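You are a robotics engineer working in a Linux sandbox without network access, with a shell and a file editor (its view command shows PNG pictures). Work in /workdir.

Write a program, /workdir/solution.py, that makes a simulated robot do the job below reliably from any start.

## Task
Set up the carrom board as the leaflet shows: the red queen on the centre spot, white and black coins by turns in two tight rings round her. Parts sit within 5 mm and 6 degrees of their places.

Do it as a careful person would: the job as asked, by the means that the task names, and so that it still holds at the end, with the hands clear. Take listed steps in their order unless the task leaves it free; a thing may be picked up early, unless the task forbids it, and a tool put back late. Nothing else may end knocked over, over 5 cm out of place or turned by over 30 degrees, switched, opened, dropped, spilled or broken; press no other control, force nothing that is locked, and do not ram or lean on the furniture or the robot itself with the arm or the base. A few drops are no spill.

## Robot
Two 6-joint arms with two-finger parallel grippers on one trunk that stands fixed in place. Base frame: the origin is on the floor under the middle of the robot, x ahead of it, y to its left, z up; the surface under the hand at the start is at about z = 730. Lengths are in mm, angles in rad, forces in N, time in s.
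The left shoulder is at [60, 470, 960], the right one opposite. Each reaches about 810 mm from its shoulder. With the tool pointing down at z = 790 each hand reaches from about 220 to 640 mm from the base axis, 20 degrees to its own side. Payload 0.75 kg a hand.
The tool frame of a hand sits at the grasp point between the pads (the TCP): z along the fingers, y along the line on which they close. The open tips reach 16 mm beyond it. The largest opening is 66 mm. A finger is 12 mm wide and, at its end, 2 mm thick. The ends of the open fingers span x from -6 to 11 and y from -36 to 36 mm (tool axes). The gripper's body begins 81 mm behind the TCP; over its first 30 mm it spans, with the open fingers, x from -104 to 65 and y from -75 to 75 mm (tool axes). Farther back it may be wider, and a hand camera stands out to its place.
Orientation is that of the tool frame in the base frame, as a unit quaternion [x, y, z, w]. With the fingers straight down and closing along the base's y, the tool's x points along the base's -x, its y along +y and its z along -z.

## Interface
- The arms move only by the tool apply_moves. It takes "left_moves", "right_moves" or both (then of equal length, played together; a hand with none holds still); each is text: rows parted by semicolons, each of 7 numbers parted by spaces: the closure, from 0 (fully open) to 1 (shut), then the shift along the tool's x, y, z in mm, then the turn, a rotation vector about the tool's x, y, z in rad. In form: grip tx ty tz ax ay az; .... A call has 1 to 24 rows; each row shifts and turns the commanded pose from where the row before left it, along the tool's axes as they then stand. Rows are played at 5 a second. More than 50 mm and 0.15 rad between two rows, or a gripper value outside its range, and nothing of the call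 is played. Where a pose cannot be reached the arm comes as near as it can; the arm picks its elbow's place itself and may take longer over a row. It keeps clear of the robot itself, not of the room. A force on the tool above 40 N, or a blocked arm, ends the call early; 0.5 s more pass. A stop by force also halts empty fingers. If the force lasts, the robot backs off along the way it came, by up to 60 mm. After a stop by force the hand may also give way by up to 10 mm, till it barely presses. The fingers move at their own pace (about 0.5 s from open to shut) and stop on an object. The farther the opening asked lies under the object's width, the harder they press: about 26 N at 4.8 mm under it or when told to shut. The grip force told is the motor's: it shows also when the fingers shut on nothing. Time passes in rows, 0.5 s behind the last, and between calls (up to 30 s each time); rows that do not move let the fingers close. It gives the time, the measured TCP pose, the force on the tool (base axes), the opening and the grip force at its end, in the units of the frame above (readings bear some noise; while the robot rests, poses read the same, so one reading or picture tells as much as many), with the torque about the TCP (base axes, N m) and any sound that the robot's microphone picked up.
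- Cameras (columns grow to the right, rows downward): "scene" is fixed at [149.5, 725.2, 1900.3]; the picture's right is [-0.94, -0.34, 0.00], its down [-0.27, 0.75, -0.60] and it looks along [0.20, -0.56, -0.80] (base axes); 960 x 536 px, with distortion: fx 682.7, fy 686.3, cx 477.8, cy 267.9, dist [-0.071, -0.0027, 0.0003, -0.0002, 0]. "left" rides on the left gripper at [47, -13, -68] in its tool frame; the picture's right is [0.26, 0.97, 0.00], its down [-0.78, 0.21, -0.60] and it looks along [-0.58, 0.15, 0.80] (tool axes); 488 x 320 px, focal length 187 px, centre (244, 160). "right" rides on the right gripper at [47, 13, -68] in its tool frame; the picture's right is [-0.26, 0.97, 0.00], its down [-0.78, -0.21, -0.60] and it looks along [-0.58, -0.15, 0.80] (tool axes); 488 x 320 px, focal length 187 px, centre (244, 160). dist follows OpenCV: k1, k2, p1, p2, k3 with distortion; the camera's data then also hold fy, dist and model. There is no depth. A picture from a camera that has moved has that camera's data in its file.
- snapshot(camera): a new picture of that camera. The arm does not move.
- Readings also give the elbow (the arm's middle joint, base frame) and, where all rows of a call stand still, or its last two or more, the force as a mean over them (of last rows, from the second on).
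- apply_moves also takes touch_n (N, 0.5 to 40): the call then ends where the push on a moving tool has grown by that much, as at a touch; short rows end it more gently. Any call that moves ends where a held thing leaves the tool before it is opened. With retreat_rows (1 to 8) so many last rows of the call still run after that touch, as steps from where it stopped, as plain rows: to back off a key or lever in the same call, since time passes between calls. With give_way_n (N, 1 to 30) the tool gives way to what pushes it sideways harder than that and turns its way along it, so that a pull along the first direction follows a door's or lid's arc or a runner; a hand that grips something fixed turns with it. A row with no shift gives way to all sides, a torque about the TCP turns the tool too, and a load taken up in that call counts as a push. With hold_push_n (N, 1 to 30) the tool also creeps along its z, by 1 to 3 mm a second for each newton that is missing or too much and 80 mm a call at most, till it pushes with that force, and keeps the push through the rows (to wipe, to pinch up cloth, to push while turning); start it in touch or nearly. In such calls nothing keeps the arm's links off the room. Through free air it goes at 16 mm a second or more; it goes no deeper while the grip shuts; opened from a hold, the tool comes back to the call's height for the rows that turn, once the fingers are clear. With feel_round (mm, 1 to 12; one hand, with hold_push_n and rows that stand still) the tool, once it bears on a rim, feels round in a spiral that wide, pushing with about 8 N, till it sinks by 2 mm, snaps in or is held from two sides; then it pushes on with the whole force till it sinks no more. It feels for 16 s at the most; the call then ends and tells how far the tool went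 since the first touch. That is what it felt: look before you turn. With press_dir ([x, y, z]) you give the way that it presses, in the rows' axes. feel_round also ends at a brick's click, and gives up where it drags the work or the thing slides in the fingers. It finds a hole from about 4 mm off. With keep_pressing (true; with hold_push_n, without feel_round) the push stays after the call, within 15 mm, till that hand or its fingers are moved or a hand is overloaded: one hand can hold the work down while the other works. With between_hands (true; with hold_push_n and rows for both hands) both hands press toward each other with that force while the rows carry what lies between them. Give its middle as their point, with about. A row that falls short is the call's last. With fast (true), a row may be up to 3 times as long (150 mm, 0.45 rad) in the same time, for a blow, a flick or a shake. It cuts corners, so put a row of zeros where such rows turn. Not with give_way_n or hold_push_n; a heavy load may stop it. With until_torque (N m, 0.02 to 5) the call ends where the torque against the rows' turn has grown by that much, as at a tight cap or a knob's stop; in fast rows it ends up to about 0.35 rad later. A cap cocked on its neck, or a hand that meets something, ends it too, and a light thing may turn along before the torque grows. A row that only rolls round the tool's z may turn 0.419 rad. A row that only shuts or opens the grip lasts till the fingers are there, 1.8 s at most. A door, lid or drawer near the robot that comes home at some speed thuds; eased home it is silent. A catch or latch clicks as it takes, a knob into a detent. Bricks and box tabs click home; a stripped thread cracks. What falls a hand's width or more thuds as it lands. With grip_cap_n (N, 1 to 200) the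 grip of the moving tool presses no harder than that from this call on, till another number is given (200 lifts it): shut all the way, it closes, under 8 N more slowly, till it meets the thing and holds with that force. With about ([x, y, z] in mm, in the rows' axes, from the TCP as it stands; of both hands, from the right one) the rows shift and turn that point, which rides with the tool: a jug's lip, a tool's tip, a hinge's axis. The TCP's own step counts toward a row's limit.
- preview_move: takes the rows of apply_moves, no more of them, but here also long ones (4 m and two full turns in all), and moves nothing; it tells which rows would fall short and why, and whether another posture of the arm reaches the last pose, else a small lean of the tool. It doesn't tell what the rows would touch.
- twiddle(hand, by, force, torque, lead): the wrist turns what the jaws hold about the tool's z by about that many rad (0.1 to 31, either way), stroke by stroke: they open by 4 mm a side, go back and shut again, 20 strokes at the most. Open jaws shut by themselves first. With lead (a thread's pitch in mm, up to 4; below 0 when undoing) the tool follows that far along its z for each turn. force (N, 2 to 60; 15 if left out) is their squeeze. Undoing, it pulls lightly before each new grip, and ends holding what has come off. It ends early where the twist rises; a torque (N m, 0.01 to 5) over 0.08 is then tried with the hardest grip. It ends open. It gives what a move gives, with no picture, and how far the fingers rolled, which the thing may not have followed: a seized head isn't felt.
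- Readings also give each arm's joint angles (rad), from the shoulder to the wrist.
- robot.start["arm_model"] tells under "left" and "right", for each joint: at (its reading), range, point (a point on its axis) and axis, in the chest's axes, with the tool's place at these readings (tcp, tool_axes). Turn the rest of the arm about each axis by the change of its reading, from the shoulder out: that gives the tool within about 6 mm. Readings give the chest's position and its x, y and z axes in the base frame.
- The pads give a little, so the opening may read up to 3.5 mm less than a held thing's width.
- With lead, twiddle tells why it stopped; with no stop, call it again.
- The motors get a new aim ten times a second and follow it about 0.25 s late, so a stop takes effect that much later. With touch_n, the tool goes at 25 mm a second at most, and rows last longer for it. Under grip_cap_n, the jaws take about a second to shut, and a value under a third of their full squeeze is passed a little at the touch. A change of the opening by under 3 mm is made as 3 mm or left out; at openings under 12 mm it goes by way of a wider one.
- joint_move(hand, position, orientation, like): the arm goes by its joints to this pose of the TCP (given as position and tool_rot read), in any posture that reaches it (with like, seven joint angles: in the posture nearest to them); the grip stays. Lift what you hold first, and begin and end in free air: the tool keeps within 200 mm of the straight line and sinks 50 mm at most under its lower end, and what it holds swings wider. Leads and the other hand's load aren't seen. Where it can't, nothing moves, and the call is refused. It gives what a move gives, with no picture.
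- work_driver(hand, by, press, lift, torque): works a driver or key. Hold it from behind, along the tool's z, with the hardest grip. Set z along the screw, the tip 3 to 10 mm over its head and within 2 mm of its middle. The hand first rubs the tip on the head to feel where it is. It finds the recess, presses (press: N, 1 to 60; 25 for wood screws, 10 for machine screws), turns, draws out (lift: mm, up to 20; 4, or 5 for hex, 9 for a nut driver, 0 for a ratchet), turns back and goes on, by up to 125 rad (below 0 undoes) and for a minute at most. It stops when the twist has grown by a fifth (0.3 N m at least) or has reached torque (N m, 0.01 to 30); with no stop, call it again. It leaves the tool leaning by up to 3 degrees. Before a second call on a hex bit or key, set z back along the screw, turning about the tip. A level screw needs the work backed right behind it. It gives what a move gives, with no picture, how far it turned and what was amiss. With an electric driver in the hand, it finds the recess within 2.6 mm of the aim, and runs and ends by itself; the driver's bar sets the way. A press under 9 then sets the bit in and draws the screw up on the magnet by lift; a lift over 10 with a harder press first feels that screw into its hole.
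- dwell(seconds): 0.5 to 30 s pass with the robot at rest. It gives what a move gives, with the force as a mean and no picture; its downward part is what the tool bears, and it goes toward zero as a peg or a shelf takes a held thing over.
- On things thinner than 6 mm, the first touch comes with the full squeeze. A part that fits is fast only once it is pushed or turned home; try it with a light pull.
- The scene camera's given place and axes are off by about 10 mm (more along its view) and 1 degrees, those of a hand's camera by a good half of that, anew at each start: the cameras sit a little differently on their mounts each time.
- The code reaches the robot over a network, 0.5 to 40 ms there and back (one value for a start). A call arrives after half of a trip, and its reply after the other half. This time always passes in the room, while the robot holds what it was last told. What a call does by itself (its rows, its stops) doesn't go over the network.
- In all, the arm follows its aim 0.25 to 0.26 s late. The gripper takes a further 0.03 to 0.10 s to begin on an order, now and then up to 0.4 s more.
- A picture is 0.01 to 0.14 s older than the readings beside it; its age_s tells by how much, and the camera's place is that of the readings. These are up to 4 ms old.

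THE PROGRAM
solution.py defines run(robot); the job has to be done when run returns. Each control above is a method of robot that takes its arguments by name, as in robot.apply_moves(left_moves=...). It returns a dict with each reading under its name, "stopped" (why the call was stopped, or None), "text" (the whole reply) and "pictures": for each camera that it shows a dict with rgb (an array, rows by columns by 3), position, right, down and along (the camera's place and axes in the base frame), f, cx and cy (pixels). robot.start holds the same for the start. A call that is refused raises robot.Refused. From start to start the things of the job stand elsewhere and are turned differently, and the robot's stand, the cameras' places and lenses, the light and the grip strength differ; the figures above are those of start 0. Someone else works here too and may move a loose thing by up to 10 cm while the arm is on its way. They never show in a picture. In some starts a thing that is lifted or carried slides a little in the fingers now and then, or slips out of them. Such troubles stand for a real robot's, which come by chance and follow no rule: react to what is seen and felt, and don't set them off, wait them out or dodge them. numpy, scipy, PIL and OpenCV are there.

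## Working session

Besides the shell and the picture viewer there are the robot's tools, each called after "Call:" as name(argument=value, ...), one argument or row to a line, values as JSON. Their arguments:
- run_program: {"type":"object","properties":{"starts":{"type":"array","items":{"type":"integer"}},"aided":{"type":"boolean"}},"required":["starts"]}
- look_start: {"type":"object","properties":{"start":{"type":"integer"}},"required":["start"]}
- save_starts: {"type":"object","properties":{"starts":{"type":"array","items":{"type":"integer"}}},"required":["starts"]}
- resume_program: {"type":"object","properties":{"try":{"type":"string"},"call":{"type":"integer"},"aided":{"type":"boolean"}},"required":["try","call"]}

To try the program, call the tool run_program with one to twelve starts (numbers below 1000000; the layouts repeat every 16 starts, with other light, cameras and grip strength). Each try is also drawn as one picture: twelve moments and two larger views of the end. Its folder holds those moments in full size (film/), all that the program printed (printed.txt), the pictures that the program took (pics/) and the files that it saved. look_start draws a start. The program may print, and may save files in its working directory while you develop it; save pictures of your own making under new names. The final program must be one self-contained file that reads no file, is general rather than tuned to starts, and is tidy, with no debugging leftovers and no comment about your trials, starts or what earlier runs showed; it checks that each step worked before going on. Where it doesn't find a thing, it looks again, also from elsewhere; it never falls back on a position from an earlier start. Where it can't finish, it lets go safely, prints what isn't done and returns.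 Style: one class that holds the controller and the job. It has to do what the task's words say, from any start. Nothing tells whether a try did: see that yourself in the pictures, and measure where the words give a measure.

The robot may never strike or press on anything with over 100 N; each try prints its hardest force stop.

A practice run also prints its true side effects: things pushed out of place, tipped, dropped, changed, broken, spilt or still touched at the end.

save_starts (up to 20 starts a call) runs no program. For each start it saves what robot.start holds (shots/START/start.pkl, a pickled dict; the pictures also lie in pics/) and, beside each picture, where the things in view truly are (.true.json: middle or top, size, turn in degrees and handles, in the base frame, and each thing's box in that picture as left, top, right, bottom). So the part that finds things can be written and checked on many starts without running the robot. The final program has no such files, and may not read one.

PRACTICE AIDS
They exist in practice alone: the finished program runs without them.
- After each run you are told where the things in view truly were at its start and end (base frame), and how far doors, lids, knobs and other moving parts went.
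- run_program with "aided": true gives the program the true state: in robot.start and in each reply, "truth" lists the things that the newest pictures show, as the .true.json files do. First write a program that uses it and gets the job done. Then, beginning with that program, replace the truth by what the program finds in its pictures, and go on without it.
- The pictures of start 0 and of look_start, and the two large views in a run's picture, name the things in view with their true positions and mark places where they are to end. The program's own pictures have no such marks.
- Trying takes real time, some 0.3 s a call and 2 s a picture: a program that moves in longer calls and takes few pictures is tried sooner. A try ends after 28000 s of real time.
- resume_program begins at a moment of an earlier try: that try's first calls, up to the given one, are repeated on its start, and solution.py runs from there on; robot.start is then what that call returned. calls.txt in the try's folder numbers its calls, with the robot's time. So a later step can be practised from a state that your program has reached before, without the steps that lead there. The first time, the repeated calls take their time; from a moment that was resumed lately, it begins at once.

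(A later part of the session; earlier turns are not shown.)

```bash
cd /workdir/src; cat p4.py
```

```text
    # ---- Keeping track of the coins

    def note_coins(self, view, middle, span):
        """Bring the list of coins up to date with what a picture shows."""
        found = self.find_coins(view, middle, span)
        self.coins = [coin for coin in self.coins
                      if all(distance(coin.at, new.at) > (13 if coin.tilted else 22) for new in found)]
        for coin in self.coins:
            outline = self.rings(view, coin.at, [RADIUS])
            in_view = sample(view.clear, outline).mean() > 0.85 and distance(coin.at, middle) < span - 5
            if in_view and not coin.tilted and not self.shows(view, coin):
                self.forget(coin)
        self.coins += found

    def forget(self, coin):
        self.coins = [other for other in self.coins if other is not coin]
        self.last_seen[coin.kind] = coin.at

    def refit(self, view, coin, slack=14.0):
        """Measure a coin anew from close by."""
        if coin.tilted:
            fits = [fit for fit in self.find_tilted(view, coin.kind) if distance(fit.at, coin.at) < slack]
        else:
            fits = self.find_coins(view, coin.at, slack, 0.0) + [self.fit_coin(view, coin.at, 2.0)]
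        fits = [fit for fit in fits if fit and fit.kind == coin.kind]
        if fits:
            coin.at = max(fits, key=lambda fit: fit.support).at
        elif coin.tilted or not self.shows(view, coin):
            self.forget(coin)
            raise Interrupted(f"a {coin.kind} coin is no longer where it was seen")

    def look_over(self, point, height=110.0):
        """Look at the coins round a point with the hand on that side."""
        hand = "left" if point[1] > 150 else "right"
        self.use(hand)
        if not self.held[hand]:
            self.opening[hand] = FULL_OPEN
        heel = at_height(point - 25 * heading(self.easy_bearing(hand, point)), height)
        self.travel(hand, self.easy_stance(hand, heel))
        view = self.look(hand)
        self.note_coins(view, point, 1.5 * height)
        return view

    def check_calibration(self, view):
        """Have the hands calibrated anew if a picture of the board does not show it where it should be."""
        if not view.on_board and self.calibrations_left:
            self.calibrated = set()
            raise Interrupted("the board is not where it was")

    def inspect(self):
        """Measure the pattern."""
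        self.check_calibration(self.look_over(np.zeros(3), 90.0))

    def failures(self, coin):
        """How often a coin has been tried in vain where it lies."""
        return sum(distance(coin.at, at) < 10 for at in self.tried)

    def count(self, kind):
        return sum(coin.kind == kind and self.failures(coin) < 3 for coin in self.coins)

    def lacks(self, kind):
        return self.count(kind) < self.stock[kind]

    def search(self, kind):
        """Look round till all coins of a kind are known, beginning where one was seen last."""
        start, checked = self.last_seen[kind], [coin.at for coin in self.coins if coin.tilted]
        for point in [start, *sorted(LOOKOUTS, key=lambda point: distance(point, start))]:
            view = self.look_over(point)
            for suspect in self.find_tilted(view, kind)[:3] if self.lacks(kind) else []:
                if self.lacks(kind) and all(distance(suspect.at, at) > 20 for at in checked):
                    checked.append(suspect.at)
                    nearer = self.find_tilted(self.look_over(suspect.at, 55.0), kind)
                    if self.lacks(kind):
                        self.coins += [coin for coin in nearer if distance(coin.at, suspect.at) < 15][:1]
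            if not self.lacks(kind):
                return
        self.stock[kind] = self.count(kind)

    def laid(self, place):
        """The coin that lies on this place or nearly, or None."""
        return next((coin for coin in self.coins if coin.kind == place.kind and not coin.tilted
                     and distance(coin.at, place.at) < 14), None)

    def loose_coins(self):
        laid = [self.laid(place) for place in self.places]
        return [coin for coin in self.coins if not any(coin is other for other in laid)]

    def room_along(self, start, end, moving=None):
        """How near the middle of any other coin a straight way comes."""
        return min([distance_from_way(coin.at, start, end) for coin in self.coins if coin is not moving] + [99.0])

    # ---- Handling one coin

    def clearance(self, stance, others):
        """The least gap between the open hand and the frame, the robot's stand or these coins."""
        sections = (-6, 5, 2, 16), (-8, 7, 6, 8), (-10, 10, 13, -8)
        fingers = [(x, side * (PICK_OPENING / 2 + y), z) for side in (-1, 1)
                   for back, front, y, z in sections for x in (back, 0, front)]
        body = [(-112, y, z) for y in (-25, 25) for z in (-120, -85)]
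        points = transform(self.tool_at(stance), fingers + body)
        in_base = transform(np.linalg.inv(self.base()), points)
        out = off_centre(points)
        gaps = [np.max([out - FRAME_OUTER, FRAME_INNER - out, points[:, 2] - FRAME_TOP], 0),
                np.maximum(in_base[:, 0] - STAND_FRONT, in_base[:, 2] - STAND_TOP)]
        gaps += [np.maximum(distance(points, coin.at) - RADIUS, points[:, 2] - coin.at[2] - THICKNESS)
                 for coin in others]
        return np.min(gaps)

    def plan_grip(self, hand, coin):
        """The best stance in which to grip a coin and its clearance, or None.

        After a failure the fingers close along one or the other side of the
        trays, in case they met a rim.
        """
        others = [other for other in self.coins if other is not coin and distance(other.at, coin.at) < 70]
        wanted = (self.easy_bearing(hand, coin.at), SIDE[hand] * np.pi / 2, 0.0)[self.failures(coin) % 3]
        plans = []
        for swing in np.arange(LEAST_SWING, 1.75, 0.08):
            bearing = self.azimuth(hand, coin.at) + SIDE[hand] * swing
            tilt = self.least_tilt(hand, coin.at, bearing)
            if tilt:
                stance = np.r_[coin.at - GRIP_OFFSET * heading(bearing), bearing, tilt]
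                room = self.clearance(stance, others)
                plans.append((2 * abs(bearing - wanted) + 5 * tilt - min(room, 6), stance, room))
        return min(plans, key=lambda plan: plan[0])[1:] if plans else None

    def straddle(self, hand, coin, stance):
        """Bring the open fingers down round a coin; whether they got there."""
        forward = heading(stance[3])
        # The more the fingers lean, the less of their pads lies ahead of the heel.
        seat = (3 * coin.tilted - np.interp(stance[4], (LEAST_TILT, MOST_TILT), (GRIP_OFFSET, 2.0))) * forward
        self.opening[hand] = PICK_OPENING
        self.approach(hand, stance, *((35, 45) if coin.tilted else (10, 30)))
        self.refit(self.look(hand), coin)
        if coin.tilted:
            self.approach(hand, np.r_[coin.at + seat, stance[3:]], 3, 32)
            self.look(hand)
        self.nudge(hand, coin.at + seat - (1 if coin.tilted else 5) * forward + (0, 0, 11))
        for attempt in range(5):
            view = self.look(hand)
            if not coin.tilted:
                self.refit(view, coin)
            miss = coin.at + seat - self.heel(hand)
            if (abs(miss @ forward) < 2.3 and distance(miss, (0, 0)) < 3.2 and miss[2] > -1.8) or attempt == 4:
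                break
            self.nudge(hand, self.heel(hand) + miss - 0.2 * (miss @ forward) * forward - (0, 0, 1), 0.02, learn=False)
        return distance(miss, (0, 0)) < 5 and miss[2] > -4

    def pick(self, hand, coin, stance):
        """Grip a coin and lift it; one that is tilted or was missed before is tried from wherever the fingers get."""
        self.use(hand)
        if not self.straddle(hand, coin, stance) and not coin.tilted and self.failures(coin) < 3:
            raise Interrupted(f"the fingers did not get down round a {coin.kind} coin")
        self.set_opening(hand, 0.0)
        across_edge, across_faces = 24 < self.width(hand) < 31.5, 5 < self.width(hand) < 8.5
        if not across_edge and not across_faces:
            self.set_opening(hand, PICK_OPENING)
            raise Interrupted(f"the fingers missed a {coin.kind} coin")
        self.forget(coin)
        self.tried = [at for at in self.tried if distance(at, coin.at) > RADIUS]
        self.held[hand] = SimpleNamespace(kind=coin.kind, tilted=coin.tilted or across_faces, tilt=stance[4])
        self.withdraw(hand, 4, self.carry_height(coin.at) - min(coin.at[2], self.heel(hand)[2]))

    def holding(self, hand):
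        return self.opening[hand] == 0 and self.width(hand) > 3.5

    def carry_height(self, point):
        """Coins are carried low, where a fall does least harm, but clear of what lies in the way."""
        if abs(off_centre(point) - FRAME_MIDDLE) < 65:
            return FRAME_TOP + 13
        below = [coin.at[2] + (2 * RADIUS if coin.tilted else THICKNESS)
                 for coin in self.loose_coins() if distance(coin.at, point) < 65]
        return max(below + [0.0]) + 12

    def carry(self, hand, stance):
        """Take the held coin to just above a stance, past the pockets and round the pattern."""
        here, forward = self.stance(hand), heading(stance[3])
        lane = 14.0
        if distance(stance, (0, 0)) < RING_ROAD:
            lane = max(lane, stance[:3] @ forward + np.sqrt(RING_ROAD ** 2 - np.cross(stance[:3], forward)[2] ** 2))
        entry = stance[:3] - lane * forward
        angles = [(np.arctan2(y, x) - LAY_BEARING) % (2 * np.pi) + LAY_BEARING for x, y in (here[:2], entry[:2])]
        radii = np.clip([distance(here, (0, 0)), distance(entry, (0, 0))], RING_ROAD, 175)
        if distance(here, (0, 0)) > 190:
            off_diagonal = angles[0] % (np.pi / 2) - np.pi / 4
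            angles[0] += np.copysign(max(0.0, 0.38 - abs(off_diagonal)), off_diagonal)
        count = int(abs(angles[1] - angles[0]) / 0.19) + 2
        arc = np.linspace(*radii, count)[:, None] * heading(np.linspace(*angles, count))
        corners = [at_height(here, 0), *arc, stance[:3] - 14 * forward]
        points = [point for start, end in zip(corners, corners[1:]) if distance(start, end) > 3
                  for point in self.divided(start, end, 27)]
        turning = np.minimum(1, np.arange(1, len(points) + 1) / max(1, len(points) - lane / 27))
        way = [np.r_[at_height(point, self.carry_height(point)), here[3:] + share * (stance[3:] - here[3:])]
               for point, share in zip(points, turning)]
        self.arrive(hand, way, stance, 7, 10)

    def set_down(self, hand, spot, bearing):
        """Carry the held coin to a spot on the board and let go; the fingers stay round it."""
        held = self.held[hand]
        tilt = max(held.tilt, self.least_tilt(hand, spot, bearing) or MOST_TILT)
        stance = np.r_[spot - GRIP_OFFSET * heading(bearing), bearing, tilt]
        self.carry(hand, stance)
        self.check_calibration(self.look(hand))
        for _ in range(3):
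            if self.heel(hand)[2] > 1.5 and not held.tilted:
                self.nudge(hand, stance[:3], learn=False)
        if not self.holding(hand):
            raise Interrupted(f"a {held.kind} coin slipped from the fingers")
        if held.tilted:
            self.tip_out(hand)
        else:
            self.set_opening(hand, PICK_OPENING)
        self.held[hand] = None
        self.coins.append(new_coin(held.kind, at_height(self.heel(hand) + GRIP_OFFSET * heading(bearing), 0), 1.0))
        return self.coins[-1]

    def tip_out(self, hand):
        """Let go of a coin that was gripped on edge with the hand leaning, so that it falls flat."""
        level = self.command[hand]
        bearing = self.stance(hand)[3]
        lean = 0.55 * SIDE[hand] * heading(bearing) - 0.28 * heading(bearing + np.pi / 2)
        self.play(hand, self.rows_to(hand, shifted(level, np.r_[lean, 0, 0, 3])))
        self.set_opening(hand, PICK_OPENING)
        self.play(hand, self.rows_to(hand, shifted(self.command[hand], np.array([0, 0, 0, 0, 0, 30.0])))
                  + self.rows_to(hand, shifted(level, np.array([0, 0, 0, 0, 0, 30.0]))))
        self.relax(hand)

    def put_aside(self, hand):
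        """Set the held coin down on a free spot, if possible on one that both hands reach."""
        def merit(spot):
            in_reach = self.least_tilt(hand, spot, self.easy_bearing(hand, spot)) is not None
            return in_reach, min(self.room_along(spot, spot), 54)

        spot = max(SIDING * heading(SIDING_ANGLES), key=merit)
        self.use(hand)
        coin = self.set_down(hand, spot, self.easy_bearing(hand, spot))
        self.withdraw(hand, 10, 36)
        self.refit(self.look(hand), coin)

    def get_behind(self, coin, forward):
        """Bring the fingers down to the board behind a coin and narrow them."""
        for _ in range(3):
            self.nudge("right", coin.at - (PUSH_OFFSET + 5) * forward + (0, 0, 1.5), 0.05)
            self.refit(self.look("right"), coin)
            if (coin.at - self.heel("right")) @ forward > PUSH_OFFSET + 0.5:
                break
        self.opening["right"] = NARROW_OPENING
        for _ in range(3):
            self.nudge("right", at_height(self.heel("right"), min(self.heel("right")[2], self.push_height())),
                       learn=False)
            if self.heel("right")[2] < 1:
                break

    def push_height(self):
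        """Fingers that lean far are kept on the board, as they ride up on a coin more easily."""
        return np.interp(self.stance("right")[4], (LEAST_TILT, 0.45), (0.0, -2.0))

    def push(self, coin, target, forward):
        """Push a coin home ahead of the narrowed fingers; False if they ride up on it."""
        ahead = PUSH_OFFSET * forward
        for _ in range(12):
            left = (target - coin.at) @ forward
            if left < 0.9:
                break
            if ahead @ forward < 18.5 and self.heel("right")[2] > 1.5:
                return False
            goal = target - max(0.0, 0.3 * left - 0.6, left - 24) * forward
            self.nudge("right", at_height(goal - ahead, self.push_height()), np.clip(left / 900, 0.005, 0.025),
                       learn=False)
            coin.at = at_height(self.heel("right") + ahead, 0)
            self.refit(self.look("right"), coin)
            ahead = at_height(coin.at - self.heel("right"), 0)
        return True

    def lay(self, place):
        """Set the held coin down short of its place and push it home."""
        bearing = np.interp(distance(place.at, self.shoulder("right")), (690, 735),
                            (LAY_BEARING, self.straight_bearing("right", place.at)))
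        forward, short = heading(bearing), 22.0
        while (self.least_tilt("right", place.at - short * forward, bearing) or np.pi) > self.held["right"].tilt + 0.05:
            short += 2
        coin = self.set_down("right", place.at - short * forward, bearing)
        for _ in range(5):
            self.get_behind(coin, forward)
            if self.push(coin, place.at, forward):
                break
            self.relax("right")
            self.withdraw("right", 0, 10)
        self.withdraw("right", 25, 30)
        self.inspect()

    def can_drag(self, point):
        return self.least_tilt("right", point, self.straight_bearing("right", point)) is not None

    def drag(self, coin, target):
        """Draw a coin over the board with the fingertips resting on its top, where they hide it."""
        far = distance(coin.at, self.shoulder("right")) > 640
        bearing = (self.straight_bearing if far else self.easy_bearing)("right", coin.at)
        forward = heading(bearing)
        seat = (0, 0, THICKNESS) - GRIP_OFFSET * forward
        stance = np.r_[coin.at + seat, bearing, self.least_tilt("right", coin.at, bearing) or MOST_TILT]
        self.use("right")
        self.opening["right"] = DRAG_OPENING
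        self.approach("right", stance, 14, 22)
        self.refit(self.look("right"), coin)
        for short, height in ((3, 8), (0.5, 4), (0, -3)):
            self.nudge("right", coin.at + seat - short * forward + (0, 0, height), 0.02, learn=False)
            self.look("right")
        seat = self.heel("right") - coin.at
        for _ in range(14):
            left = distance(coin.at, target)
            if left < 0.8:
                break
            step = (target - coin.at) * min(0.9, 25 / left)
            height = min(seat[2], THICKNESS - 1) - min(0.3 + 0.15 * left, 4.0)
            self.nudge("right", at_height(self.heel("right") + step, coin.at[2] + height),
                       np.clip(left / 600, 0.005, 0.03), learn=False)
            self.look("right")
            coin.at = at_height(self.heel("right") - seat, coin.at[2])
        self.relax("right")
        self.withdraw("right", 0, 30)
        if distance(coin.at, (0, 0)) > 90:
            self.look_over(coin.at, 90.0)
        self.inspect()

    # ---- The job

    def from_base(self, point):
        return transform(self.base(), point)

    def search_board(self):
        """Look for the board from several places within the right hand's reach."""
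        for point in ((470, -190, 910), (430, -120, 880), (500, -300, 900), (400, -20, 900), (380, -250, 950)):
            self.travel("right", self.easy_stance("right", self.from_base(point), 0.56))
            if self.find_board(self.picture("right"), 3):
                return
        raise Interrupted("the board was not found")

    def learn_mount(self, hand):
        """Learn how the camera sits on the hand from the fingertips, seen against the board."""
        if hand in self.fingertips and self.fit_mount(*self.fingertips[hand]):
            return
        edges = []
        for count, point in enumerate(CALIBRATION[hand]):
            self.travel(hand, self.easy_stance(hand, np.array(point)))
            for opening in (FULL_OPEN, 46, 28):
                self.set_opening(hand, opening)
                view = self.picture(hand)
                edges += self.fingertip_edges(view, -1) + self.fingertip_edges(view, 1)
            if count and self.fit_mount(view, edges):
                self.fingertips[hand] = view, edges
                return
        raise Interrupted(f"the {hand} fingertips were not made out")

    def learn_offsets(self, hand):
        """Learn the joints' offsets from looks at the board in different postures."""
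        found = False
        if not self.held[hand]:
            self.opening[hand] = PICK_OPENING
        for count, point in enumerate(CALIBRATION[hand][2:] + CALIBRATION[hand]):
            self.travel(hand, self.easy_stance(hand, np.array(point), 0.45))
            found = (found and self.look(hand).on_board) or self.find_board(self.picture(hand), 2)
            if found and count >= 3:
                return
        raise Interrupted(f"the {hand} hand's camera did not find the board")

    def prepare(self):
        """Find the board and calibrate the hands, taking nothing for known."""
        if not self.calibrations_left:
            raise Unfinished("the hands could not be calibrated")
        self.calibrations_left -= 1
        for hand in HANDS:
            self.active = hand
            move = self.jump if self.command[hand] is None else self.travel
            move(hand, self.easy_stance(hand, self.from_base((420, -SIDE[hand] * 400, 930))))
        self.state, self.covariance = first_estimate()
        self.coins, self.tried, self.calibrated = [], [], set()
        self.search_board()
        self.covariance = first_estimate()[1]    # that first sight of the board is only a guide
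        for hand in reversed(HANDS):
            self.use(hand)
            self.learn_mount(hand)
            self.learn_offsets(hand)
            self.calibrated.add(hand)
        self.inspect()

    def fetch(self, coins):
        """Pick up the handiest of these coins; if all are hemmed in, draw one into the open."""
        options = []
        for coin in coins:
            for rank, hand in enumerate(("right", "left") if coin.at[1] < 170 else ("left",)):
                plan = self.failures(coin) < 9 and self.plan_grip(hand, coin)
                if plan:
                    options.append(((self.failures(coin), -min(plan[1], 1.0), off_centre(coin.at) > FRAME_INNER,
                                     rank, coin.support < 0.6, -coin.at[0]), hand, coin, *plan))
        if not options:
            raise Unfinished(f"a {coins[0].kind} coin cannot be picked up")
        _, hand, coin, stance, room = min(options, key=lambda option: option[0])
        self.tried.append(coin.at)
        on_board = off_centre(coin.at) < FRAME_INNER and not coin.tilted
        if room < 0.5 and on_board and self.can_drag(coin.at) and self.failures(coin) % 3:
            self.clear_away(coin)
        else:
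            self.pick(hand, coin, stance)

    def clear_away(self, coin):
        """Draw a coin to a free spot outside the ring road."""
        spots = [radius * heading(angle) for radius in (150, 180) for angle in np.arange(2.0, 6.0, 0.1)]

        def cost(spot):
            start = coin.at + 6 * (spot - coin.at) / (distance(spot, coin.at) + 1e-9)
            return (distance(spot, coin.at) - 20 * min(self.room_along(start, spot, coin), 33)
                    - 10 * min(self.room_along(spot, spot, coin), 55) + 300 * (distance(spot, coin.at) < 20))

        self.drag(coin, min(filter(self.can_drag, spots), key=cost))

    def obstacles(self, place):
        """The coins in the way of filling a place: loose ones near the pattern and laid ones behind it."""
        forward = heading(LAY_BEARING)
        empty = [other.at for other in self.places if not self.laid(other)]
        loose = [coin for coin in self.loose_coins() if distance(coin.at, empty).min() < 33
                 or (distance(coin.at, (0, 0)) < RING_ROAD + 20 and coin.at @ forward < 40)]
        behind = [self.laid(other) for other in self.places
                  if self.laid(other) and (place.at - other.at) @ forward > 0.45 * distance(place.at, other.at)]
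        return loose + behind

    def error(self, place):
        return distance(self.laid(place).at, place.at) if self.laid(place) else np.inf

    def fill(self, place):
        """Take the next step towards filling a place."""
        spares = [coin for coin in self.loose_coins() if coin.kind == place.kind]
        obstacles = self.obstacles(place)
        strays = [coin for coin in spares if distance(coin.at, place.at) < 110 and not coin.tilted
                  and self.can_drag(coin.at) and self.room_along(coin.at, place.at, coin) > 26]
        if len(obstacles) > 1 and strays and place.repairs < 3 and self.can_drag(place.at):
            self.repair(place, strays[0])
        elif obstacles or spares:
            self.fetch(obstacles or spares)
        else:
            self.stock[place.kind] = self.count(place.kind) + 1
            self.search(place.kind)
            if not any(coin.kind == place.kind for coin in self.loose_coins()):
                raise Unfinished(f"a {place.kind} coin was not found")

    def repair(self, place, coin):
        place.repairs += 1
        self.drag(coin, place.at)

    def advance(self):
        """Do what is needed next; False once nothing is."""
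        empty = next((place for place in self.places if not self.laid(place)), None)
        off = [place for place in self.places if self.laid(place) and place.repairs < 6
               and self.error(place) > 2.8 + 0.25 * place.repairs and self.can_drag(self.laid(place).at)]
        missing = [kind for kind in ("black", "white", "red") if self.lacks(kind)]
        held = self.held["right"]
        if len(self.calibrated) < len(HANDS):
            self.prepare()
        elif held and empty and held.kind == empty.kind and not held.tilted and not self.obstacles(empty):
            self.lay(empty)
        elif held or self.held["left"]:
            self.put_aside("right" if held else "left")
        elif missing:
            self.search(missing[0])
        elif off:
            worst = max(off, key=self.error)
            self.repair(worst, self.laid(worst))
        elif empty:
            self.fill(empty)
        else:
            return False
        return True

    def get_clear(self, hand):
        """Rise from where a step broke off, and note whether the held coin is lost."""
        if self.held[hand] and not self.holding(hand):
            self.last_seen[self.held[hand].kind], self.held[hand] = at_height(self.heel(hand), 0), None
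        if not self.held[hand] and self.opening[hand] == 0:
            self.opening[hand] = PICK_OPENING
        self.rise(hand)

    def recover(self):
        """After a step broke off: get clear, and see what became of the coins."""
        spot = at_height(self.heel(self.active), 0)
        self.get_clear(self.active)
        if len(self.calibrated) == len(HANDS):
            self.look_over(spot)
            self.inspect()

    def work(self):
        shaken = False
        for _ in range(MOST_STEPS):
            try:
                if shaken:
                    self.recover()
                shaken = False
                if not self.advance():
                    return
            except Interrupted as reason:
                print(f"Beginning anew: {reason}.")
                shaken = True
        raise Unfinished("too many steps went wrong")

    def leave(self, hand):
        """Set down what the hand still holds and take it off the board."""
        for _ in range(3):
            try:
                self.get_clear(hand)
                if self.held[hand]:
                    self.put_aside(hand)
                self.park(hand)
                return
            except Interrupted as reason:
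                print(f"While leaving: {reason}.")

    def set_up(self):
        try:
            self.work()
        except Unfinished as reason:
            print(f"Giving up: {reason}.")
        self.calibrations_left = 0
        for hand in sorted(HANDS, key=lambda hand: hand != self.active):
            self.leave(hand)
        wrong = [place for place in self.places if self.error(place) > TOLERANCE]
        for place in wrong:
            print(f"Not done: the {place.kind} coin at {place.at[:2].round()} mm from the centre spot.")
        if not wrong:
            print(f"The board is set up; no coin is more than {max(map(self.error, self.places)):.1f} mm off.")


def run(robot):
    Carrom(robot).set_up()
```

```bash
cd /workdir/src; cat p3.py
```

```text
    # ---- Moving

    @staticmethod
    def orientation(bearing, tilt):
        """Fingers leaning towards bearing, the camera on their far side."""
        return turn([0, 0, bearing]) @ turn([0, np.pi - tilt, 0]) @ turn([0, 0, np.pi])

    def stance(self, hand, angles=None):
        """The hand's pose as x, y, z of its heel, bearing and tilt."""
        tool = self.tool(hand, angles)
        return np.r_[transform(tool, HEEL), np.arctan2(tool[0, 1], -tool[1, 1]), np.arccos(-tool[2, 2])]

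    def tool_at(self, stance):
        rotation = self.orientation(*stance[3:])
        return pose(stance[:3] - rotation @ HEEL, rotation)

    def shoulder(self, hand):
        return transform(self.base(), self.chest + self.model[hand]["point"][1])

    def azimuth(self, hand, point):
        way = point[:2] - self.shoulder(hand)[:2]
        return np.arctan2(way[1], way[0])

    def stretch(self, hand, stance):
        """How far the wrist would be from the shoulder."""
        return np.linalg.norm(transform(self.tool_at(stance), (0, 0, -WRIST_TO_TCP)) - self.shoulder(hand))

    def reach(self, hand):
        return REACH + 200 * min(0.0, self.state[OFFSET[hand], SHOULDER])

    def straight_bearing(self, hand, point):
        """The bearing with which the hand reaches farthest."""
        return self.azimuth(hand, point) + SIDE[hand] * LEAST_SWING

    def least_tilt(self, hand, point, bearing):
        """The least tilt at which the hand reaches a coin at this point, or None."""
        for tilt in np.arange(LEAST_TILT, MOST_TILT + 1e-3, 0.01):
            heel = point - GRIP_OFFSET * heading(bearing)
            if self.stretch(hand, np.r_[heel, bearing, tilt]) < self.reach(hand):
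                return tilt
        return None

    def easy_bearing(self, hand, point):
        """Close in, the fingers lean across the arm, or they would line up with the forearm."""
        across = np.interp(distance(point, self.shoulder(hand)), (280, 600), (1.05, 0.35))
        return self.azimuth(hand, point) + SIDE[hand] * across

    def easy_stance(self, hand, point, tilt=0.0):
        """A stance at this point with the wrist well within its range."""
        bearing = self.easy_bearing(hand, point)
        return np.r_[point, bearing, max(tilt, self.least_tilt(hand, point, bearing) or MOST_TILT)]

    @staticmethod
    def descend_error(error, angles, free):
        """Damped Newton steps on the free joints."""
        angles = np.array(angles, float)
        for _ in range(40):
            now = error(angles)
            if np.abs(now).max() < 0.02:
                break
            jacobian = np.stack([error(angles + d) - now for d in 1e-5 * np.eye(6)[free]], 1) / 1e-5
            step = np.linalg.solve(jacobian.T @ jacobian + 4 * np.eye(len(free)), jacobian.T @ now)
            angles[free] -= step * min(1, 0.3 / np.abs(step).max())
        return angles

    def solve(self, hand, stance, seed=(0.3, 0.3, 1.5, 0.2, 1.0, 2.6)):
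        """The true joint angles for a stance, turned or drawn in if it is out of reach."""
        bearing = SIDE[hand] * max(SIDE[hand] * stance[3], SIDE[hand] * self.straight_bearing(hand, stance))
        goal = self.tool_at(np.r_[stance[:3], bearing, stance[4]])
        outward = transform(goal, (0, 0, -WRIST_TO_TCP)) - self.shoulder(hand)
        goal[:3, 3] -= outward * max(0, 1 - (self.reach(hand) + 3) / np.linalg.norm(outward))
        return self.descend_error(
            lambda angles: step_between(goal, self.tool(hand, angles)) * (200, 200, 200, 1, 1, 1),
            seed, list(range(6)))

    def swing(self, hand, angles, point, keep_shoulder=False):
        """The angles that bring the heel to a point nearby with the fewest and smoothest joints."""
        outward = WRIST if abs(angles[FOREARM]) < 0.5 and angles[ELBOW] < 1.6 else ELBOW
        free = [WAIST, outward] if keep_shoulder else [WAIST, outward, SHOULDER]
        return self.descend_error(lambda q: (self.heel(hand, q) - point)[:len(free)], angles, free)

    def lag(self, hand, angles, way):
        """How far each joint's aim must lie from where friction and load will let it stop.

        A joint that is to stand still is aimed at the middle of its slack,
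        but for the shoulder, whose slack is too wide to cross for nothing.
        """
        lever = distance(self.heel(hand, angles), self.shoulder(hand)) / 500
        rising = np.array([2.5, -5, -2, 3.5, 3.5, 3.5]) / 1000 + self.extra_lag[hand][0]
        falling = np.array([-2.5, -12 - 31 * lever, -13, -3.5, -3.5, -3.5]) / 1000 + self.extra_lag[hand][1]
        still = (rising + falling) / 2
        still[SHOULDER] = rising[SHOULDER] - 0.006
        return np.select([way > 0, way < 0], [rising, falling], still)

    def rows_to(self, hand, goal):
        """Rows that take the commanded pose to goal."""
        step = step_between(self.command[hand], goal)
        count = int(max(np.linalg.norm(step[:3]) / 0.14, np.linalg.norm(step[3:]) / 48)) + 1
        rows = []
        for _ in range(count):
            axes = self.command[hand][:3, :3]
            rows.append(np.r_[step[3:] @ axes, step[:3] @ axes] / count)
            self.command[hand] = shifted(self.command[hand], step / count)
        return rows

    def take_reading(self, hand, reading):
        """Take over the readings after a move, which makes the estimate less sure."""
        moved = np.abs(np.array(reading[hand + "_joint angles"])[JOINTS] - self.joints(hand)).max()
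        self.reading = reading
        rows = slice(6 * PLAY[hand], 6 * PLAY[hand] + 6)
        self.state[PLAY[hand]] = self.covariance[rows] = self.covariance[:, rows] = 0
        self.loosen(PLAY[hand], ARM_SIGMA[2])
        self.loosen(OFFSET[hand], 0.0015 * moved)

    def order(self, hand, control, /, **arguments):
        """Use one of the robot's controls; if it is refused or stopped, the commanded pose is lost."""
        try:
            self.take_reading(hand, control(**arguments))
            trouble = self.reading["stopped"] or ("out of reach" in self.reading["text"] and "a move fell short")
        except self.robot.Refused as refusal:
            trouble = refusal
        if trouble:
            self.command[hand] = None
            raise Interrupted(f"the {hand} arm: {trouble}")

    def play(self, hand, rows):
        closure = 1 - self.opening[hand] / FULL_OPEN
        lines = [" ".join(f"{value:.6f}" for value in (closure, *row)) for row in rows]
        for first in range(0, len(lines), 24):
            self.order(hand, self.robot.apply_moves, **{hand + "_moves": ";".join(lines[first:first + 24])})

    def drive(self, hand, path, learn=True):
        """Run through these true joint angles, each joint aimed past its friction."""
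        here = self.true_joints(hand)
        offset = here - self.joints(hand)
        lowest, highest = np.transpose(self.model[hand]["range"])[:, JOINTS] + [[0.004], [-0.004]]
        rows, travel = [], np.zeros(6)
        for angles in path:
            move = angles - here
            way = np.sign(move) * (np.abs(move) > 2e-4)
            usual = self.lag(hand, angles, way)
            same = way == self.way[hand]
            local = self.aim[hand] - (here - offset) - self.lag(hand, here, self.way[hand])
            local = np.where(same | (way == 0), local, np.clip(local, -0.004, 0.004))
            self.aim[hand] = np.clip(angles - offset + usual + np.exp(-np.abs(move) / 0.02) * local, lowest, highest)
            rows += self.rows_to(hand, self.forward(hand, self.aim[hand]))
            self.way[hand], here, travel = way, angles, move + same * travel
        self.play(hand, rows + [np.zeros(6)])
        if learn:
            surprise = np.clip(self.aim[hand] - self.joints(hand) - usual, -0.008, 0.008)
            self.extra_lag[hand] += 0.15 * surprise * [travel > 0.015, travel < -0.015]

    @staticmethod
    def divided(start, end, step):
        count = int(np.max(np.abs(end - start) / step)) + 1
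        return list(np.linspace(start, end, count + 1)[1:])

    def route(self, hand, stances):
        """Joint angles along straight lines through these stances."""
        path, here = [self.true_joints(hand)], self.stance(hand)
        for stance in stances:
            for between in self.divided(here, stance, np.array([28, 28, 15, 0.1, 0.08])):
                path += self.divided(path[-1], self.solve(hand, between, path[-1]), 0.11)
            here = stance
        return path[1:]

    def over(self, hand, stance):
        """Stances that lead to this one at a height clear of the frame."""
        here = self.stance(hand)
        start, end = here.copy(), stance.copy()
        start[2], end[2] = max(here[2], TRAVEL_HEIGHT), max(stance[2], TRAVEL_HEIGHT)
        return [start] * int(here[2] < TRAVEL_HEIGHT - 12) + [end] + [stance] * int(stance[2] < TRAVEL_HEIGHT)

    def travel(self, hand, stance):
        self.drive(hand, self.route(hand, self.over(hand, stance)))

    def arrive(self, hand, way, stance, short, height):
        """Follow a way and end short of a stance and above it, where nudges can take over."""
        path = self.route(hand, way)
        point = stance[:3] - short * heading(stance[3]) + (0, 0, height)
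        goal = self.swing(hand, self.solve(hand, stance, path[-1]), point)
        self.drive(hand, path + self.divided(path[-1], goal, 0.05))

    def approach(self, hand, stance, short, height):
        """Arrive from above."""
        above = stance + np.r_[(0, 0, height + 16) - (short + 8) * heading(stance[3]), 0, 0]
        self.arrive(hand, self.over(hand, above), stance, short, height)

    def nudge(self, hand, point, pace=0.025, learn=True):
        """A short, exact move of the heel; the shoulder is spared a slight rise, as it sticks."""
        here = self.true_joints(hand)
        goal = self.swing(hand, here, point)
        if -0.005 < goal[SHOULDER] - here[SHOULDER] < 0:
            goal = self.swing(hand, here, point, keep_shoulder=True)
        self.drive(hand, self.divided(here, goal, pace), learn)

    def relax(self, hand):
        """Let the joints stop pulling, or the hand would spring aside as it leaves what it touches."""
        self.way[hand] = np.zeros(6)
        self.aim[hand] = self.joints(hand) + self.lag(hand, self.true_joints(hand), self.way[hand])
        self.drive(hand, [self.true_joints(hand)])

    def withdraw(self, hand, short, height):
        """Draw the hand up and back, after taking up the shoulder's slack."""
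        here, stance = self.true_joints(hand), self.stance(hand)
        path = [here - slack * np.eye(6)[SHOULDER] for slack in (0.001, 0.002)]
        for fraction in (0.06, 0.13, 0.22, 0.35, 0.6, 1):
            point = stance[:3] + fraction * (-short * heading(stance[3]) + (0, 0, height))
            path.append(self.swing(hand, path[-1], point))
        self.drive(hand, path)

    def set_opening(self, hand, opening):
        self.opening[hand] = opening
        self.play(hand, [np.zeros(6)] * 2)

    def jump(self, hand, stance):
        """Go to a stance by the joints, which also sets the commanded pose anew."""
        angles = self.solve(hand, stance) - self.state[OFFSET[hand]]
        goal = self.forward(hand, angles)
        self.order(hand, self.robot.joint_move, hand=hand, position=goal[:3, 3].tolist(),
                   orientation=Rotation.from_matrix(goal[:3, :3]).as_quat().tolist(),
                   like=np.insert(angles, 2, 0).tolist())
        self.command[hand], self.aim[hand], self.way[hand] = goal, angles, np.zeros(6)

    def rise(self, hand):
        """Go straight up; if the commanded pose was lost, go on to where it can be set anew."""
        height = self.heel(hand)[2]
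        if self.command[hand] is not None:
            self.withdraw(hand, 0, max(5, TRAVEL_HEIGHT - height))
            return
        if height < 70:
            self.command[hand] = self.forward(hand, self.joints(hand))
            self.play(hand, [row for _ in range(4) for row in self.rows_to(
                hand, shifted(self.command[hand], np.array([0, 0, 0, 0, 0, (100 - height) / 4])))])
        self.jump(hand, self.easy_stance(hand, PARKING[hand]))

    def use(self, hand):
        """Give this hand the board to itself."""
        other = HANDS[hand == "left"]
        if other in self.calibrated:
            self.park(other)
        self.active = hand

    def park(self, hand):
        """Take the hand off the board, unless it is high up beside it already."""
        heel = self.heel(hand)
        beside = SIDE[hand] * heel[1] < -300 or distance(heel, PARKING[hand]) < 30
        if not beside or heel[2] < 60:
            self.active = hand
            self.travel(hand, self.easy_stance(hand, PARKING[hand]))
```

```bash
cd /workdir/src; cat p2.py
```

```text
    # ---- Seeing the board and the fingers

    def picture(self, hand):
        """A new picture, as maps of the features that marks and coins show in."""
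        shot = self.robot.snapshot(camera=hand)["pictures"][hand]
        image = cv2.GaussianBlur(np.float32(shot["rgb"]), (0, 0), 0.7) + 4
        red, green, blue = cv2.split(image)
        ground = cv2.morphologyEx(image, cv2.MORPH_CLOSE, np.ones((7, 7), np.uint8))
        wood = cv2.erode(np.uint8((ground[..., 0] > 55) & (ground[..., 1] > 0.6 * ground[..., 0])), None)
        ink = (1 - image / ground) * wood[..., None]
        warmth = np.minimum(red - blue, 2.2 * (green - blue).clip(0) + 8)
        view = SimpleNamespace(
            hand=hand, image=image, focal=shot["f"], centre=np.array([shot["cx"], shot["cy"]]),
            camera=self.camera(hand), on_board=False, redness=(red - green) / (red + green + 20),
            warmth=warmth / max(np.percentile(warmth, 85), 30),
            black_ink=ink[..., 0], red_ink=1.5 * np.maximum(ink[..., 1] - ink[..., 0], 0),
            relief=np.log(cv2.GaussianBlur(np.float32(shot["rgb"]) @ np.float32([0.4, 0.25, 0.35]), (0, 0), 0.5) + 14))
        view.clear = self.clear_of_fingers(view)
        return view

    def clear_of_fingers(self, view):
        """Mask of the pixels that neither the hand's own fingers hide nor a coin between them."""
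        hulls = [[(-6, 5.5, 1, 16.5), (-14, 14, 22, -30), (-20, 12, 34, -62)],
                 [(-14, 18, 30, -38), (-14, 20, 40, -62)]]
        if self.held[view.hand]:
            hulls.append([(-16, 14, -RADIUS, 8), (-16, 14, -RADIUS, 20)])
        mask = np.ones(view.image.shape[:2], np.uint8)
        for side in (-1, 1):
            for hull in hulls:
                corners = [(x, side * (self.width(view.hand) / 2 + y), z)
                           for back, front, thick, z in hull for x in (back, front) for y in (0, thick)]
                pixels = np.clip(project(view, self.mount(view.hand), corners), -3000, 3000)
                cv2.fillConvexPoly(mask, cv2.convexHull(np.int32(pixels.round())), 0)
        mask[[0, -1]] = mask[:, [0, -1]] = 0
        return np.float32(cv2.erode(mask, np.ones((5, 5), np.uint8)))

    @staticmethod
    def cross_sections(view, camera, points, normals, reach):
        """Short rows of pixels across a level curve: the pixels, their normals, the rows."""
        pixels = project(view, camera, points)
        along = project(view, camera, points + 0.3 * np.cross((0, 0, 1), normals)) - pixels
        across = along[:, ::-1] * (-1, 1) / (np.linalg.norm(along, axis=1, keepdims=True) + 1e-9)
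        offsets = np.arange(-reach - 1, reach + 1.01, 0.5)
        return across, pixels[:, None] + offsets[:, None] * across[:, None]

    @staticmethod
    def peaks(rows, values, least):
        """The best peak of each row, the middle being favoured: its pixel and whether it counts."""
        count = values.shape[1]
        favour = np.exp(-0.5 * np.linspace(-1, 1, count) ** 2)
        inner = values[:, 1:-1]
        is_peak = (inner >= values[:, :-2]) & (inner >= values[:, 2:])
        best = np.argmax(inner * is_peak * favour[1:-1], 1) + 1
        row = np.arange(len(values))
        before, top, after = (values[row, best + k] for k in (-1, 0, 1))
        fraction = np.clip(0.5 * (before - after) / np.minimum(before - 2 * top + after, -1e-6), -1, 1)
        pixels = rows[row, best] + fraction[:, None] * (rows[:, 1] - rows[:, 0])
        return pixels, is_peak[row, best - 1] & (top > least)

    def marks_in_view(self, view, camera):
        seen = sample(view.clear, project(view, camera, self.marks)) > 0.5
        at_coin_height = self.marks + (camera[:3, 3] - self.marks) * THICKNESS / camera[2, 3]
        for coin in self.coins:
            seen &= (distance(self.marks, coin.at) > RADIUS + 4) & (distance(at_coin_height, coin.at) > RADIUS + 1)
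        return seen

    def match_marks(self, view, camera, seen, reach):
        """Find these marks within reach of where they should be: their points, pixels and normals."""
        if not seen.any():
            return np.zeros((0, 3)), np.zeros((0, 2)), np.zeros((0, 2))
        points, kinds = self.marks[seen], self.mark_kinds[seen]
        across, rows = self.cross_sections(view, camera, points, self.mark_normals[seen], reach)
        normal = across[:, None]

        def smooth(image, shift=0.0):
            return sum(sample(image, rows + shift * normal + k * normal[..., ::-1] * (1, -1))
                       for k in (-1, 0, 1)) / 3

        edge = (smooth(view.redness, -1) - smooth(view.redness, 1)) * (smooth(view.redness, -2.5) > 0.3)
        values = np.choose(kinds[:, None], [smooth(view.black_ink), smooth(view.red_ink), edge])
        pixels, found = self.peaks(rows, values, 0.07)
        return points[found], pixels[found], across[found]

    def agreement(self, view):
        """The share of the marks that must show in a picture and do so where the state has them."""
        camera = self.camera(view.hand)
        due = self.marks_in_view(view, camera) & (np.linalg.norm(self.marks - camera[:3, 3], axis=1) < self.mark_sights)
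        if due.sum() < 12:
            return 0.0
        points, pixels, across = self.match_marks(view, camera, due, 2)
        return (np.abs(((project(view, camera, points) - pixels) * across).sum(1)) < 0.9).sum() / due.sum()

    def track_board(self, view, before, reaches, least, agreement):
        """Correct the state by the marks; if the picture does not bear the result out, go back to before."""
        def match(camera, reach):
            return self.match_marks(view, camera, self.marks_in_view(view, camera), reach)

        view.on_board = (self.fuse(view, lambda: self.camera(view.hand), match, reaches, least)
                         and self.agreement(view) > agreement)
        if not view.on_board:
            self.state, self.covariance = before
        view.camera = self.camera(view.hand)
        return view.on_board

    def look(self, hand):
        """A new picture, with the hand's pose corrected by the marks that it shows."""
        view, before = self.picture(hand), (self.state, self.covariance)
        if not self.track_board(view, before, (5, 3, 2), 40, 0.8):
            self.loosen(OFFSET[hand], 0.003)
            self.loosen(BASE, (0, 0, 0.005, 3, 3, 0))    # the board may have slid a little
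            self.track_board(view, before, (14, 9, 6, 4, 2, 2), 60, 0.65)
        return view

    @staticmethod
    def pairings(view, pixels):
        """Ways to pair red blobs with the board's dots, the likeliest first; -1 stands for no dot."""
        blobs, dots, scores = on_plane(view, pixels, 0.0) @ (1, 1j, 0), RED_DOTS @ (1, 1j, 0), Counter()
        for (blob, other_blob), (dot, other_dot) in product(combinations(blobs, 2), permutations(dots, 2)):
            ratio = (other_blob - blob) / (other_dot - dot)
            if abs(np.log(ratio)) < 0.6:
                centre = blob - ratio * dot
                gaps = np.abs(blobs[:, None] - centre - ratio * dots)
                pairing = tuple(np.where(gaps.min(1) < 22, gaps.argmin(1), -1))
                score = np.exp(-0.5 * (gaps.min(0) / 15) ** 2).sum() - abs(centre) / 400 - abs(np.log(ratio))
                scores[pairing] = max(scores[pairing], score)
        return [np.array(pairing) for pairing, _ in scores.most_common(8)]

    def find_board(self, view, least):
        """Find the board anywhere in a picture: roughly by at least so many red dots, then by all marks."""
        _, _, boxes, pixels = cv2.connectedComponentsWithStats(np.uint8(view.redness * view.clear > 0.3))
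        pixels = pixels[1:][boxes[1:, cv2.CC_STAT_AREA] >= 10]

        def match(camera, reach):
            gaps = distance(pixels[:, None], project(view, camera, RED_DOTS))
            dots = pairing if reach > 100 else np.where(gaps.min(1) < 22, gaps.argmin(1), -1)
            return (np.repeat(RED_DOTS[dots[dots >= 0]], 2, 0), np.repeat(pixels[dots >= 0], 2, 0),
                    np.tile(np.eye(2), ((dots >= 0).sum(), 1)))

        before = self.state, self.covariance
        for agreement, pairing in product((0.92, 0.8, 0.65), self.pairings(view, pixels)):
            if self.fuse(view, lambda: self.camera(view.hand), match, (400, 60, 16, 8), 2 * least, 1.0):
                self.covariance = before[1]    # the dots give only a start, as some are partly hidden
                if self.track_board(view, before, (10, 6, 4, 2, 2), 90, agreement):
                    return True
        return False

    def fingertip_edges(self, view, side):
        """The two edges that a fingertip shows against the board, for fuse."""
        corners = np.array([(5.0, side * (self.width(view.hand) / 2 + thick), 16.0) for thick in (2, 0)])
        origin = project(view, self.mount(view.hand), corners[1]) - (45, 40)
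        red = view.image[..., 0]
        patch = sample(red, origin + np.stack(np.meshgrid(*[np.arange(0, 90, 0.25)] * 2), -1))
        dark = cv2.threshold(np.uint8(np.minimum(patch, 160)), 0, 1, cv2.THRESH_BINARY_INV | cv2.THRESH_OTSU)[1]
        dark = cv2.morphologyEx(dark, cv2.MORPH_OPEN, cv2.getStructuringElement(cv2.MORPH_ELLIPSE, (11, 11)))
        labels = cv2.connectedComponents(dark)[1]
        border = labels[:, 0 if side < 0 else -1]
        if not border.any():
            return []
        finger = np.uint8(labels == np.bincount(border[border > 0]).argmax())
        outline = max(cv2.findContours(finger, cv2.RETR_EXTERNAL, cv2.CHAIN_APPROX_NONE)[0], key=len)[:, 0]
        outline = origin + np.roll(outline, -np.argmax(outline @ (-0.6 * side, -0.8)), 0) / 4
        if len(outline) < 200:
            return []
        front, end = sorted((outline[16:60], outline[-60:-16]), key=lambda edge: -side * edge[:, 0].mean())
        edges = []
        for corner, edge in zip(corners, (front, end[np.linalg.norm(end - outline[0], axis=1) < 12])):
            if len(edge) < 10:
                continue
            normal = np.linalg.svd(edge - edge.mean(0))[2][1]
            rows = edge[:, None] + np.arange(-3, 3.01, 0.5)[:, None] * normal
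            edge = self.peaks(rows, np.abs(sample(red, rows + normal / 2) - sample(red, rows - normal / 2)), 0)[0]
            edges.append((corner, edge.mean(0), np.linalg.svd(edge - edge.mean(0))[2][1]))
        return edges

    def fit_mount(self, view, edges):
        """Find how the camera sits on the hand from the fingertips' edges."""
        found = [np.array(part) for part in zip(*edges)]
        return len(edges) >= 10 and self.fuse(view, lambda: self.mount(view.hand), lambda *_: found,
                                              (200, 20, 8, 4, 2.4), 9)

    # ---- Seeing coins

    @staticmethod
    def rings(view, at, radii, z=FACE):
        """Pixels of circles round a coin's axis, spoke by spoke."""
        return project(view, view.camera, at + SPOKES[:, None] * np.asarray(radii)[:, None] + (0, 0, z))

    def face_points(self, view, at, reach):
        """Match the groove and rim of a coin's face: points, their pixels, which are found, which in view."""
        radii = RIM + np.arange(-reach - 0.3, reach + 0.31, 0.3)
        rows = [self.rings(view, at, radii + offset) for offset in (-4.8, -2.4, 0, 2.0)]
        dish, groove, rim, side = (sample(view.relief, row) for row in rows)
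        clear = np.minimum(sample(view.clear, rows[1]), sample(view.clear, rows[3])) > 0.5
        ridge = 0.5 * (dish - groove) + (rim - groove) + np.minimum(rim - side, rim - groove + 0.05)
        grooved = np.minimum(rim - groove, dish - groove + 0.02) > 0.012
        pixels, found = self.peaks(rows[2], ridge * clear, 0.03)
        return at + RIM * SPOKES + (0, 0, FACE), pixels, found & grooved.any(1), clear[:, len(radii) // 2]

    def outline_points(self, view, at, reach):
        """The same for the outline against the wood, which is all that a dark coin shows from afar."""
        eye, rounding = view.camera[:3, 3], 1.5
        edge = at + (14.4 - rounding) * SPOKES
        slant = ((eye - edge) * SPOKES).sum(1, keepdims=True) / (eye[2] - at[2] - THICKNESS / 2)
        points = (edge + rounding * (SPOKES - slant * (0, 0, 1)) / np.hypot(1, slant)
                  + np.where(slant > 0, rounding, THICKNESS - rounding) * (0, 0, 1))
        across, rows = self.cross_sections(view, view.camera, points, SPOKES, reach + 1.5)
        clear = sample(view.clear, rows) > 0.5
        rise = sample(view.warmth, rows + across[:, None]) - sample(view.warmth, rows - across[:, None])
        return points, *self.peaks(rows, rise * clear, 0.06), clear[:, clear.shape[1] // 2]

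    def fit_coin(self, view, guess, slack):
        """The coin within about slack of guess, or None."""
        kind = self.colour(view, guess)
        if not kind:
            return None
        on_spot = kind == "red" and distance(guess, (0, 0)) < 35
        outlined = kind != "white" and not on_spot
        matchers = [self.face_points, self.outline_points][:1 + outlined]
        spokes = np.tile(SPOKES, (len(matchers), 1))
        height_sigma = 0.3 if self.floor_level(guess) == 0 else 3.5
        information, shift = np.diag(np.array([10.0, 10.0, height_sigma]) ** -2), np.zeros(3)
        pixels_per_mm = view.focal / np.linalg.norm(view.camera[:3, 3] - guess)
        for reach in (slack, 1.6, 1.2):
            points, pixels, found, visible = map(np.concatenate, zip(*(match(view, guess + shift, reach)
                                                                       for match in matchers)))
            found &= visible
            if found.mean() < 0.2:
                return None
            across = self.cross_sections(view, view.camera, points, spokes, 0)[0][found]
            points, pixels, scale = points[found] - shift, pixels[found], reach / 3 * pixels_per_mm
            shift, _, errors = robust_fit(
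                lambda x: ((project(view, view.camera, points + x) - pixels) * across).sum(1),
                shift, information, scale, 1.5 * scale)
        at, support = guess + shift, (np.abs(errors) < max(0.6, 0.55 * pixels_per_mm)).sum() / len(spokes)
        needed = (0.32 if outlined else 0.42) if self.stands_out(view, kind, at) else 0.68
        if support < max(0.18, needed * visible.mean()) or distance(at, POCKETS).min() < 22:
            return None
        coin = new_coin(kind, at, support)
        return None if on_spot and distance(at, (0, 0)) < 12 and not self.shows(view, coin) else coin

    def stands_out(self, view, kind, at):
        """Whether the rim differs from its surroundings as that of such a coin does."""
        pixels = self.rings(view, at, (12.3, 14.5, 17.5))
        pixels = pixels[(sample(view.clear, pixels[:, :2]) > 0.5).all(1)]
        if len(pixels) < 8:
            return False
        if kind == "red":
            return np.percentile(sample(view.redness, pixels)[:, 0], 20) > 0.18
        if kind == "black":
            return np.percentile(sample(view.warmth, pixels) @ (-1, 0, 1), 70) > 0.3
        return np.median(sample(view.relief, pixels) @ (1, -1, 0)) > 0.06

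    def shows(self, view, coin):
        """Whether a coin seems to lie where it should; the queen's groove tells her from the centre spot."""
        pixels = self.rings(view, coin.at, (RIM, RIM - 2.4))
        grooves = sample(view.relief, pixels)[(sample(view.clear, pixels) > 0.5).all(1)] @ (1, -1)
        return (self.colour(view, coin.at) == coin.kind and self.stands_out(view, coin.kind, coin.at)
                and (coin.kind != "red" or (grooves > 0.05).sum() > len(grooves) / 2))

    def colour(self, view, at, radii=(5, 7.5, 10, 12)):
        """The kind of coin that the colours at this place speak for, or None."""
        def colours(circles, z):
            pixels = self.rings(view, at, circles, z)
            return sample(view.image, pixels)[sample(view.clear, pixels) > 0.5]

        inside = colours(radii, FACE)
        reds, greens, blues = colours((22, 30, 45, 70, 100), 0).T
        wood = (reds > 50) & (reds < 1.7 * greens) & (reds > 1.25 * blues)
        if len(inside) < 30 or wood.sum() < 12:
            return None
        (red, green, blue), reds, blues = np.median(inside, 0), reds[wood], blues[wood]
        if red > 1.7 * green and red > 50:
            return "red"
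        if red < 0.66 * np.median(reds) and red - blue < 0.25 * np.median(reds - blues) and blue > 0.8 * red:
            return "black"
        if red > 0.45 * np.median(reds) and blue / red > np.percentile(blues / reds, 30):
            return "white"
        return None

    @staticmethod
    def floor_level(xy):
        """The height that a coin is likely to lie at."""
        out = off_centre(xy)
        return 0.0 if out < FRAME_INNER else FRAME_TOP if out < FRAME_OUTER else TRAY_FLOOR

    def find_coins(self, view, middle, span, least_support=0.31):
        """All coins that the picture shows within span of middle."""
        steps = np.arange(-span - 16, span + 16, 0.8)
        grid = at_height(np.stack(np.meshgrid(steps, steps), -1) + middle[:2], self.floor_level(middle) + FACE)
        pixels = project(view, view.camera, grid)
        clear = cv2.erode(sample(view.clear, pixels), None)
        dx, dy = np.meshgrid(*[0.8 * np.arange(-23, 24)] * 2)
        radius = np.hypot(dx, dy) + 1e-6

        def ring(size, blur=0.6):
            weights = np.exp(-0.5 * ((radius - size) / blur) ** 2)
            return weights / weights.sum()

        visible, coins = np.maximum(cv2.filter2D(clear, -1, ring(RIM)), 0.6), []
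        for image, rise in ((view.relief, 0.45 * ring(11.3) - 0.23 * ring(8.9) - 0.32 * ring(13.7)),
                            (view.warmth, 0.55 * ring(RADIUS, 1.2))):
            gy, gx = np.gradient(sample(image, pixels))
            weight = clear / (np.hypot(gx, gy) + 0.012)
            score = (cv2.filter2D(gx * weight, -1, rise * dx / radius)
                     + cv2.filter2D(gy * weight, -1, rise * dy / radius)) / visible
            for face in grid[(score > 0.13) & (score == cv2.dilate(score, np.ones((19, 19))))]:
                level = self.floor_level(face)
                guess = at_height(on_plane(view, project(view, view.camera, face), level + FACE), level)
                if guess[0] < FRAME_OUTER and distance(guess, middle) < span:
                    coins.append(self.fit_coin(view, guess, 2.0))
        coins = [coin for coin in coins if coin and coin.support > least_support]
        coins.sort(key=lambda coin: -coin.support)
        return [coin for k, coin in enumerate(coins)
                if all(distance(coin.at, other.at) > 22 for other in coins[:k])]

    @staticmethod
    def oval_scores(image, clear):
        """For each pixel of a view from above, at 1 mm a pixel: how well edges outline a tilted coin round it."""
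        gy, gx = np.gradient(np.log(cv2.medianBlur(image, 5) + 20), axis=(0, 1))
        edges = ((gx + 1j * gy) ** 2).sum(-1)
        edges *= cv2.erode(clear, None) / (np.abs(edges) + 0.03 ** 2)
        facing = [cv2.dilate(np.float32((edges * np.exp(-2j * np.pi * k / 16)).real.clip(0) ** 2), None)
                  for k in range(16)]
        rim, scores = np.exp(2j * np.pi * np.arange(32) / 32), np.zeros(edges.shape)
        for width in (6.0, 8.5, 11.0, 13.0, 15.0):
            for axis in np.exp(1j * np.pi * np.arange(12) / 12):
                points = axis * (15.5 * rim.real + 1j * width * rim.imag)
                normals = np.angle(axis * (width * rim.real + 15.5j * rim.imag)) * 16 / np.pi
                hits = np.array([np.roll(facing[round(normal) % 16], (-round(point.imag), -round(point.real)), (0, 1))
                                 for point, normal in zip(points, normals)])
                quarters = np.roll(hits, 4, 0).reshape(4, 8, *scores.shape).mean(1)
                scores = np.maximum(scores, (quarters.mean(0) + quarters.min(0)) / 2)
        return scores

    def find_tilted(self, view, kind):
        """Coins below the camera that lean or stand on edge, the best first; their feet are clear of the frame."""
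        steps, eye = np.arange(-120.0, 120.0), view.camera[:3, 3]
        grid = at_height(np.stack(np.meshgrid(steps, steps), -1) + eye[:2], 7.0)
        pixels = project(view, view.camera, grid)
        scores = self.oval_scores(sample(view.image, pixels), sample(view.clear, pixels))
        scores *= distance(grid, eye) < min(100.0, 0.75 * eye[2])
        coins = []
        for row, column in np.argwhere((scores > 0.6) & (scores == cv2.dilate(scores, np.ones((25, 25))))):
            inside = off_centre(grid[row, column]) < FRAME_MIDDLE
            middle = on_plane(view, pixels[row, column], 13.0 if inside else 1.0)
            out = off_centre(middle)
            foot = at_height(middle * (min(out, FRAME_INNER - 11) if inside else max(out, FRAME_OUTER + 11)) / out,
                             0.0 if inside else TRAY_FLOOR)
            of_the_board = (distance(middle, POCKETS).min() < 15
                            or (kind == "red" and distance(middle, RED_DOTS).min() < 12))
            known = any(distance(coin.at, foot) < 13 for coin in self.coins if not coin.tilted)
            if self.colour(view, middle - (0, 0, FACE), (1.5, 3, 4.5)) == kind and not of_the_board and not known:
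                coins.append(new_coin(kind, foot, scores[row, column], True))
        return sorted(coins, key=lambda coin: -coin.support)
```

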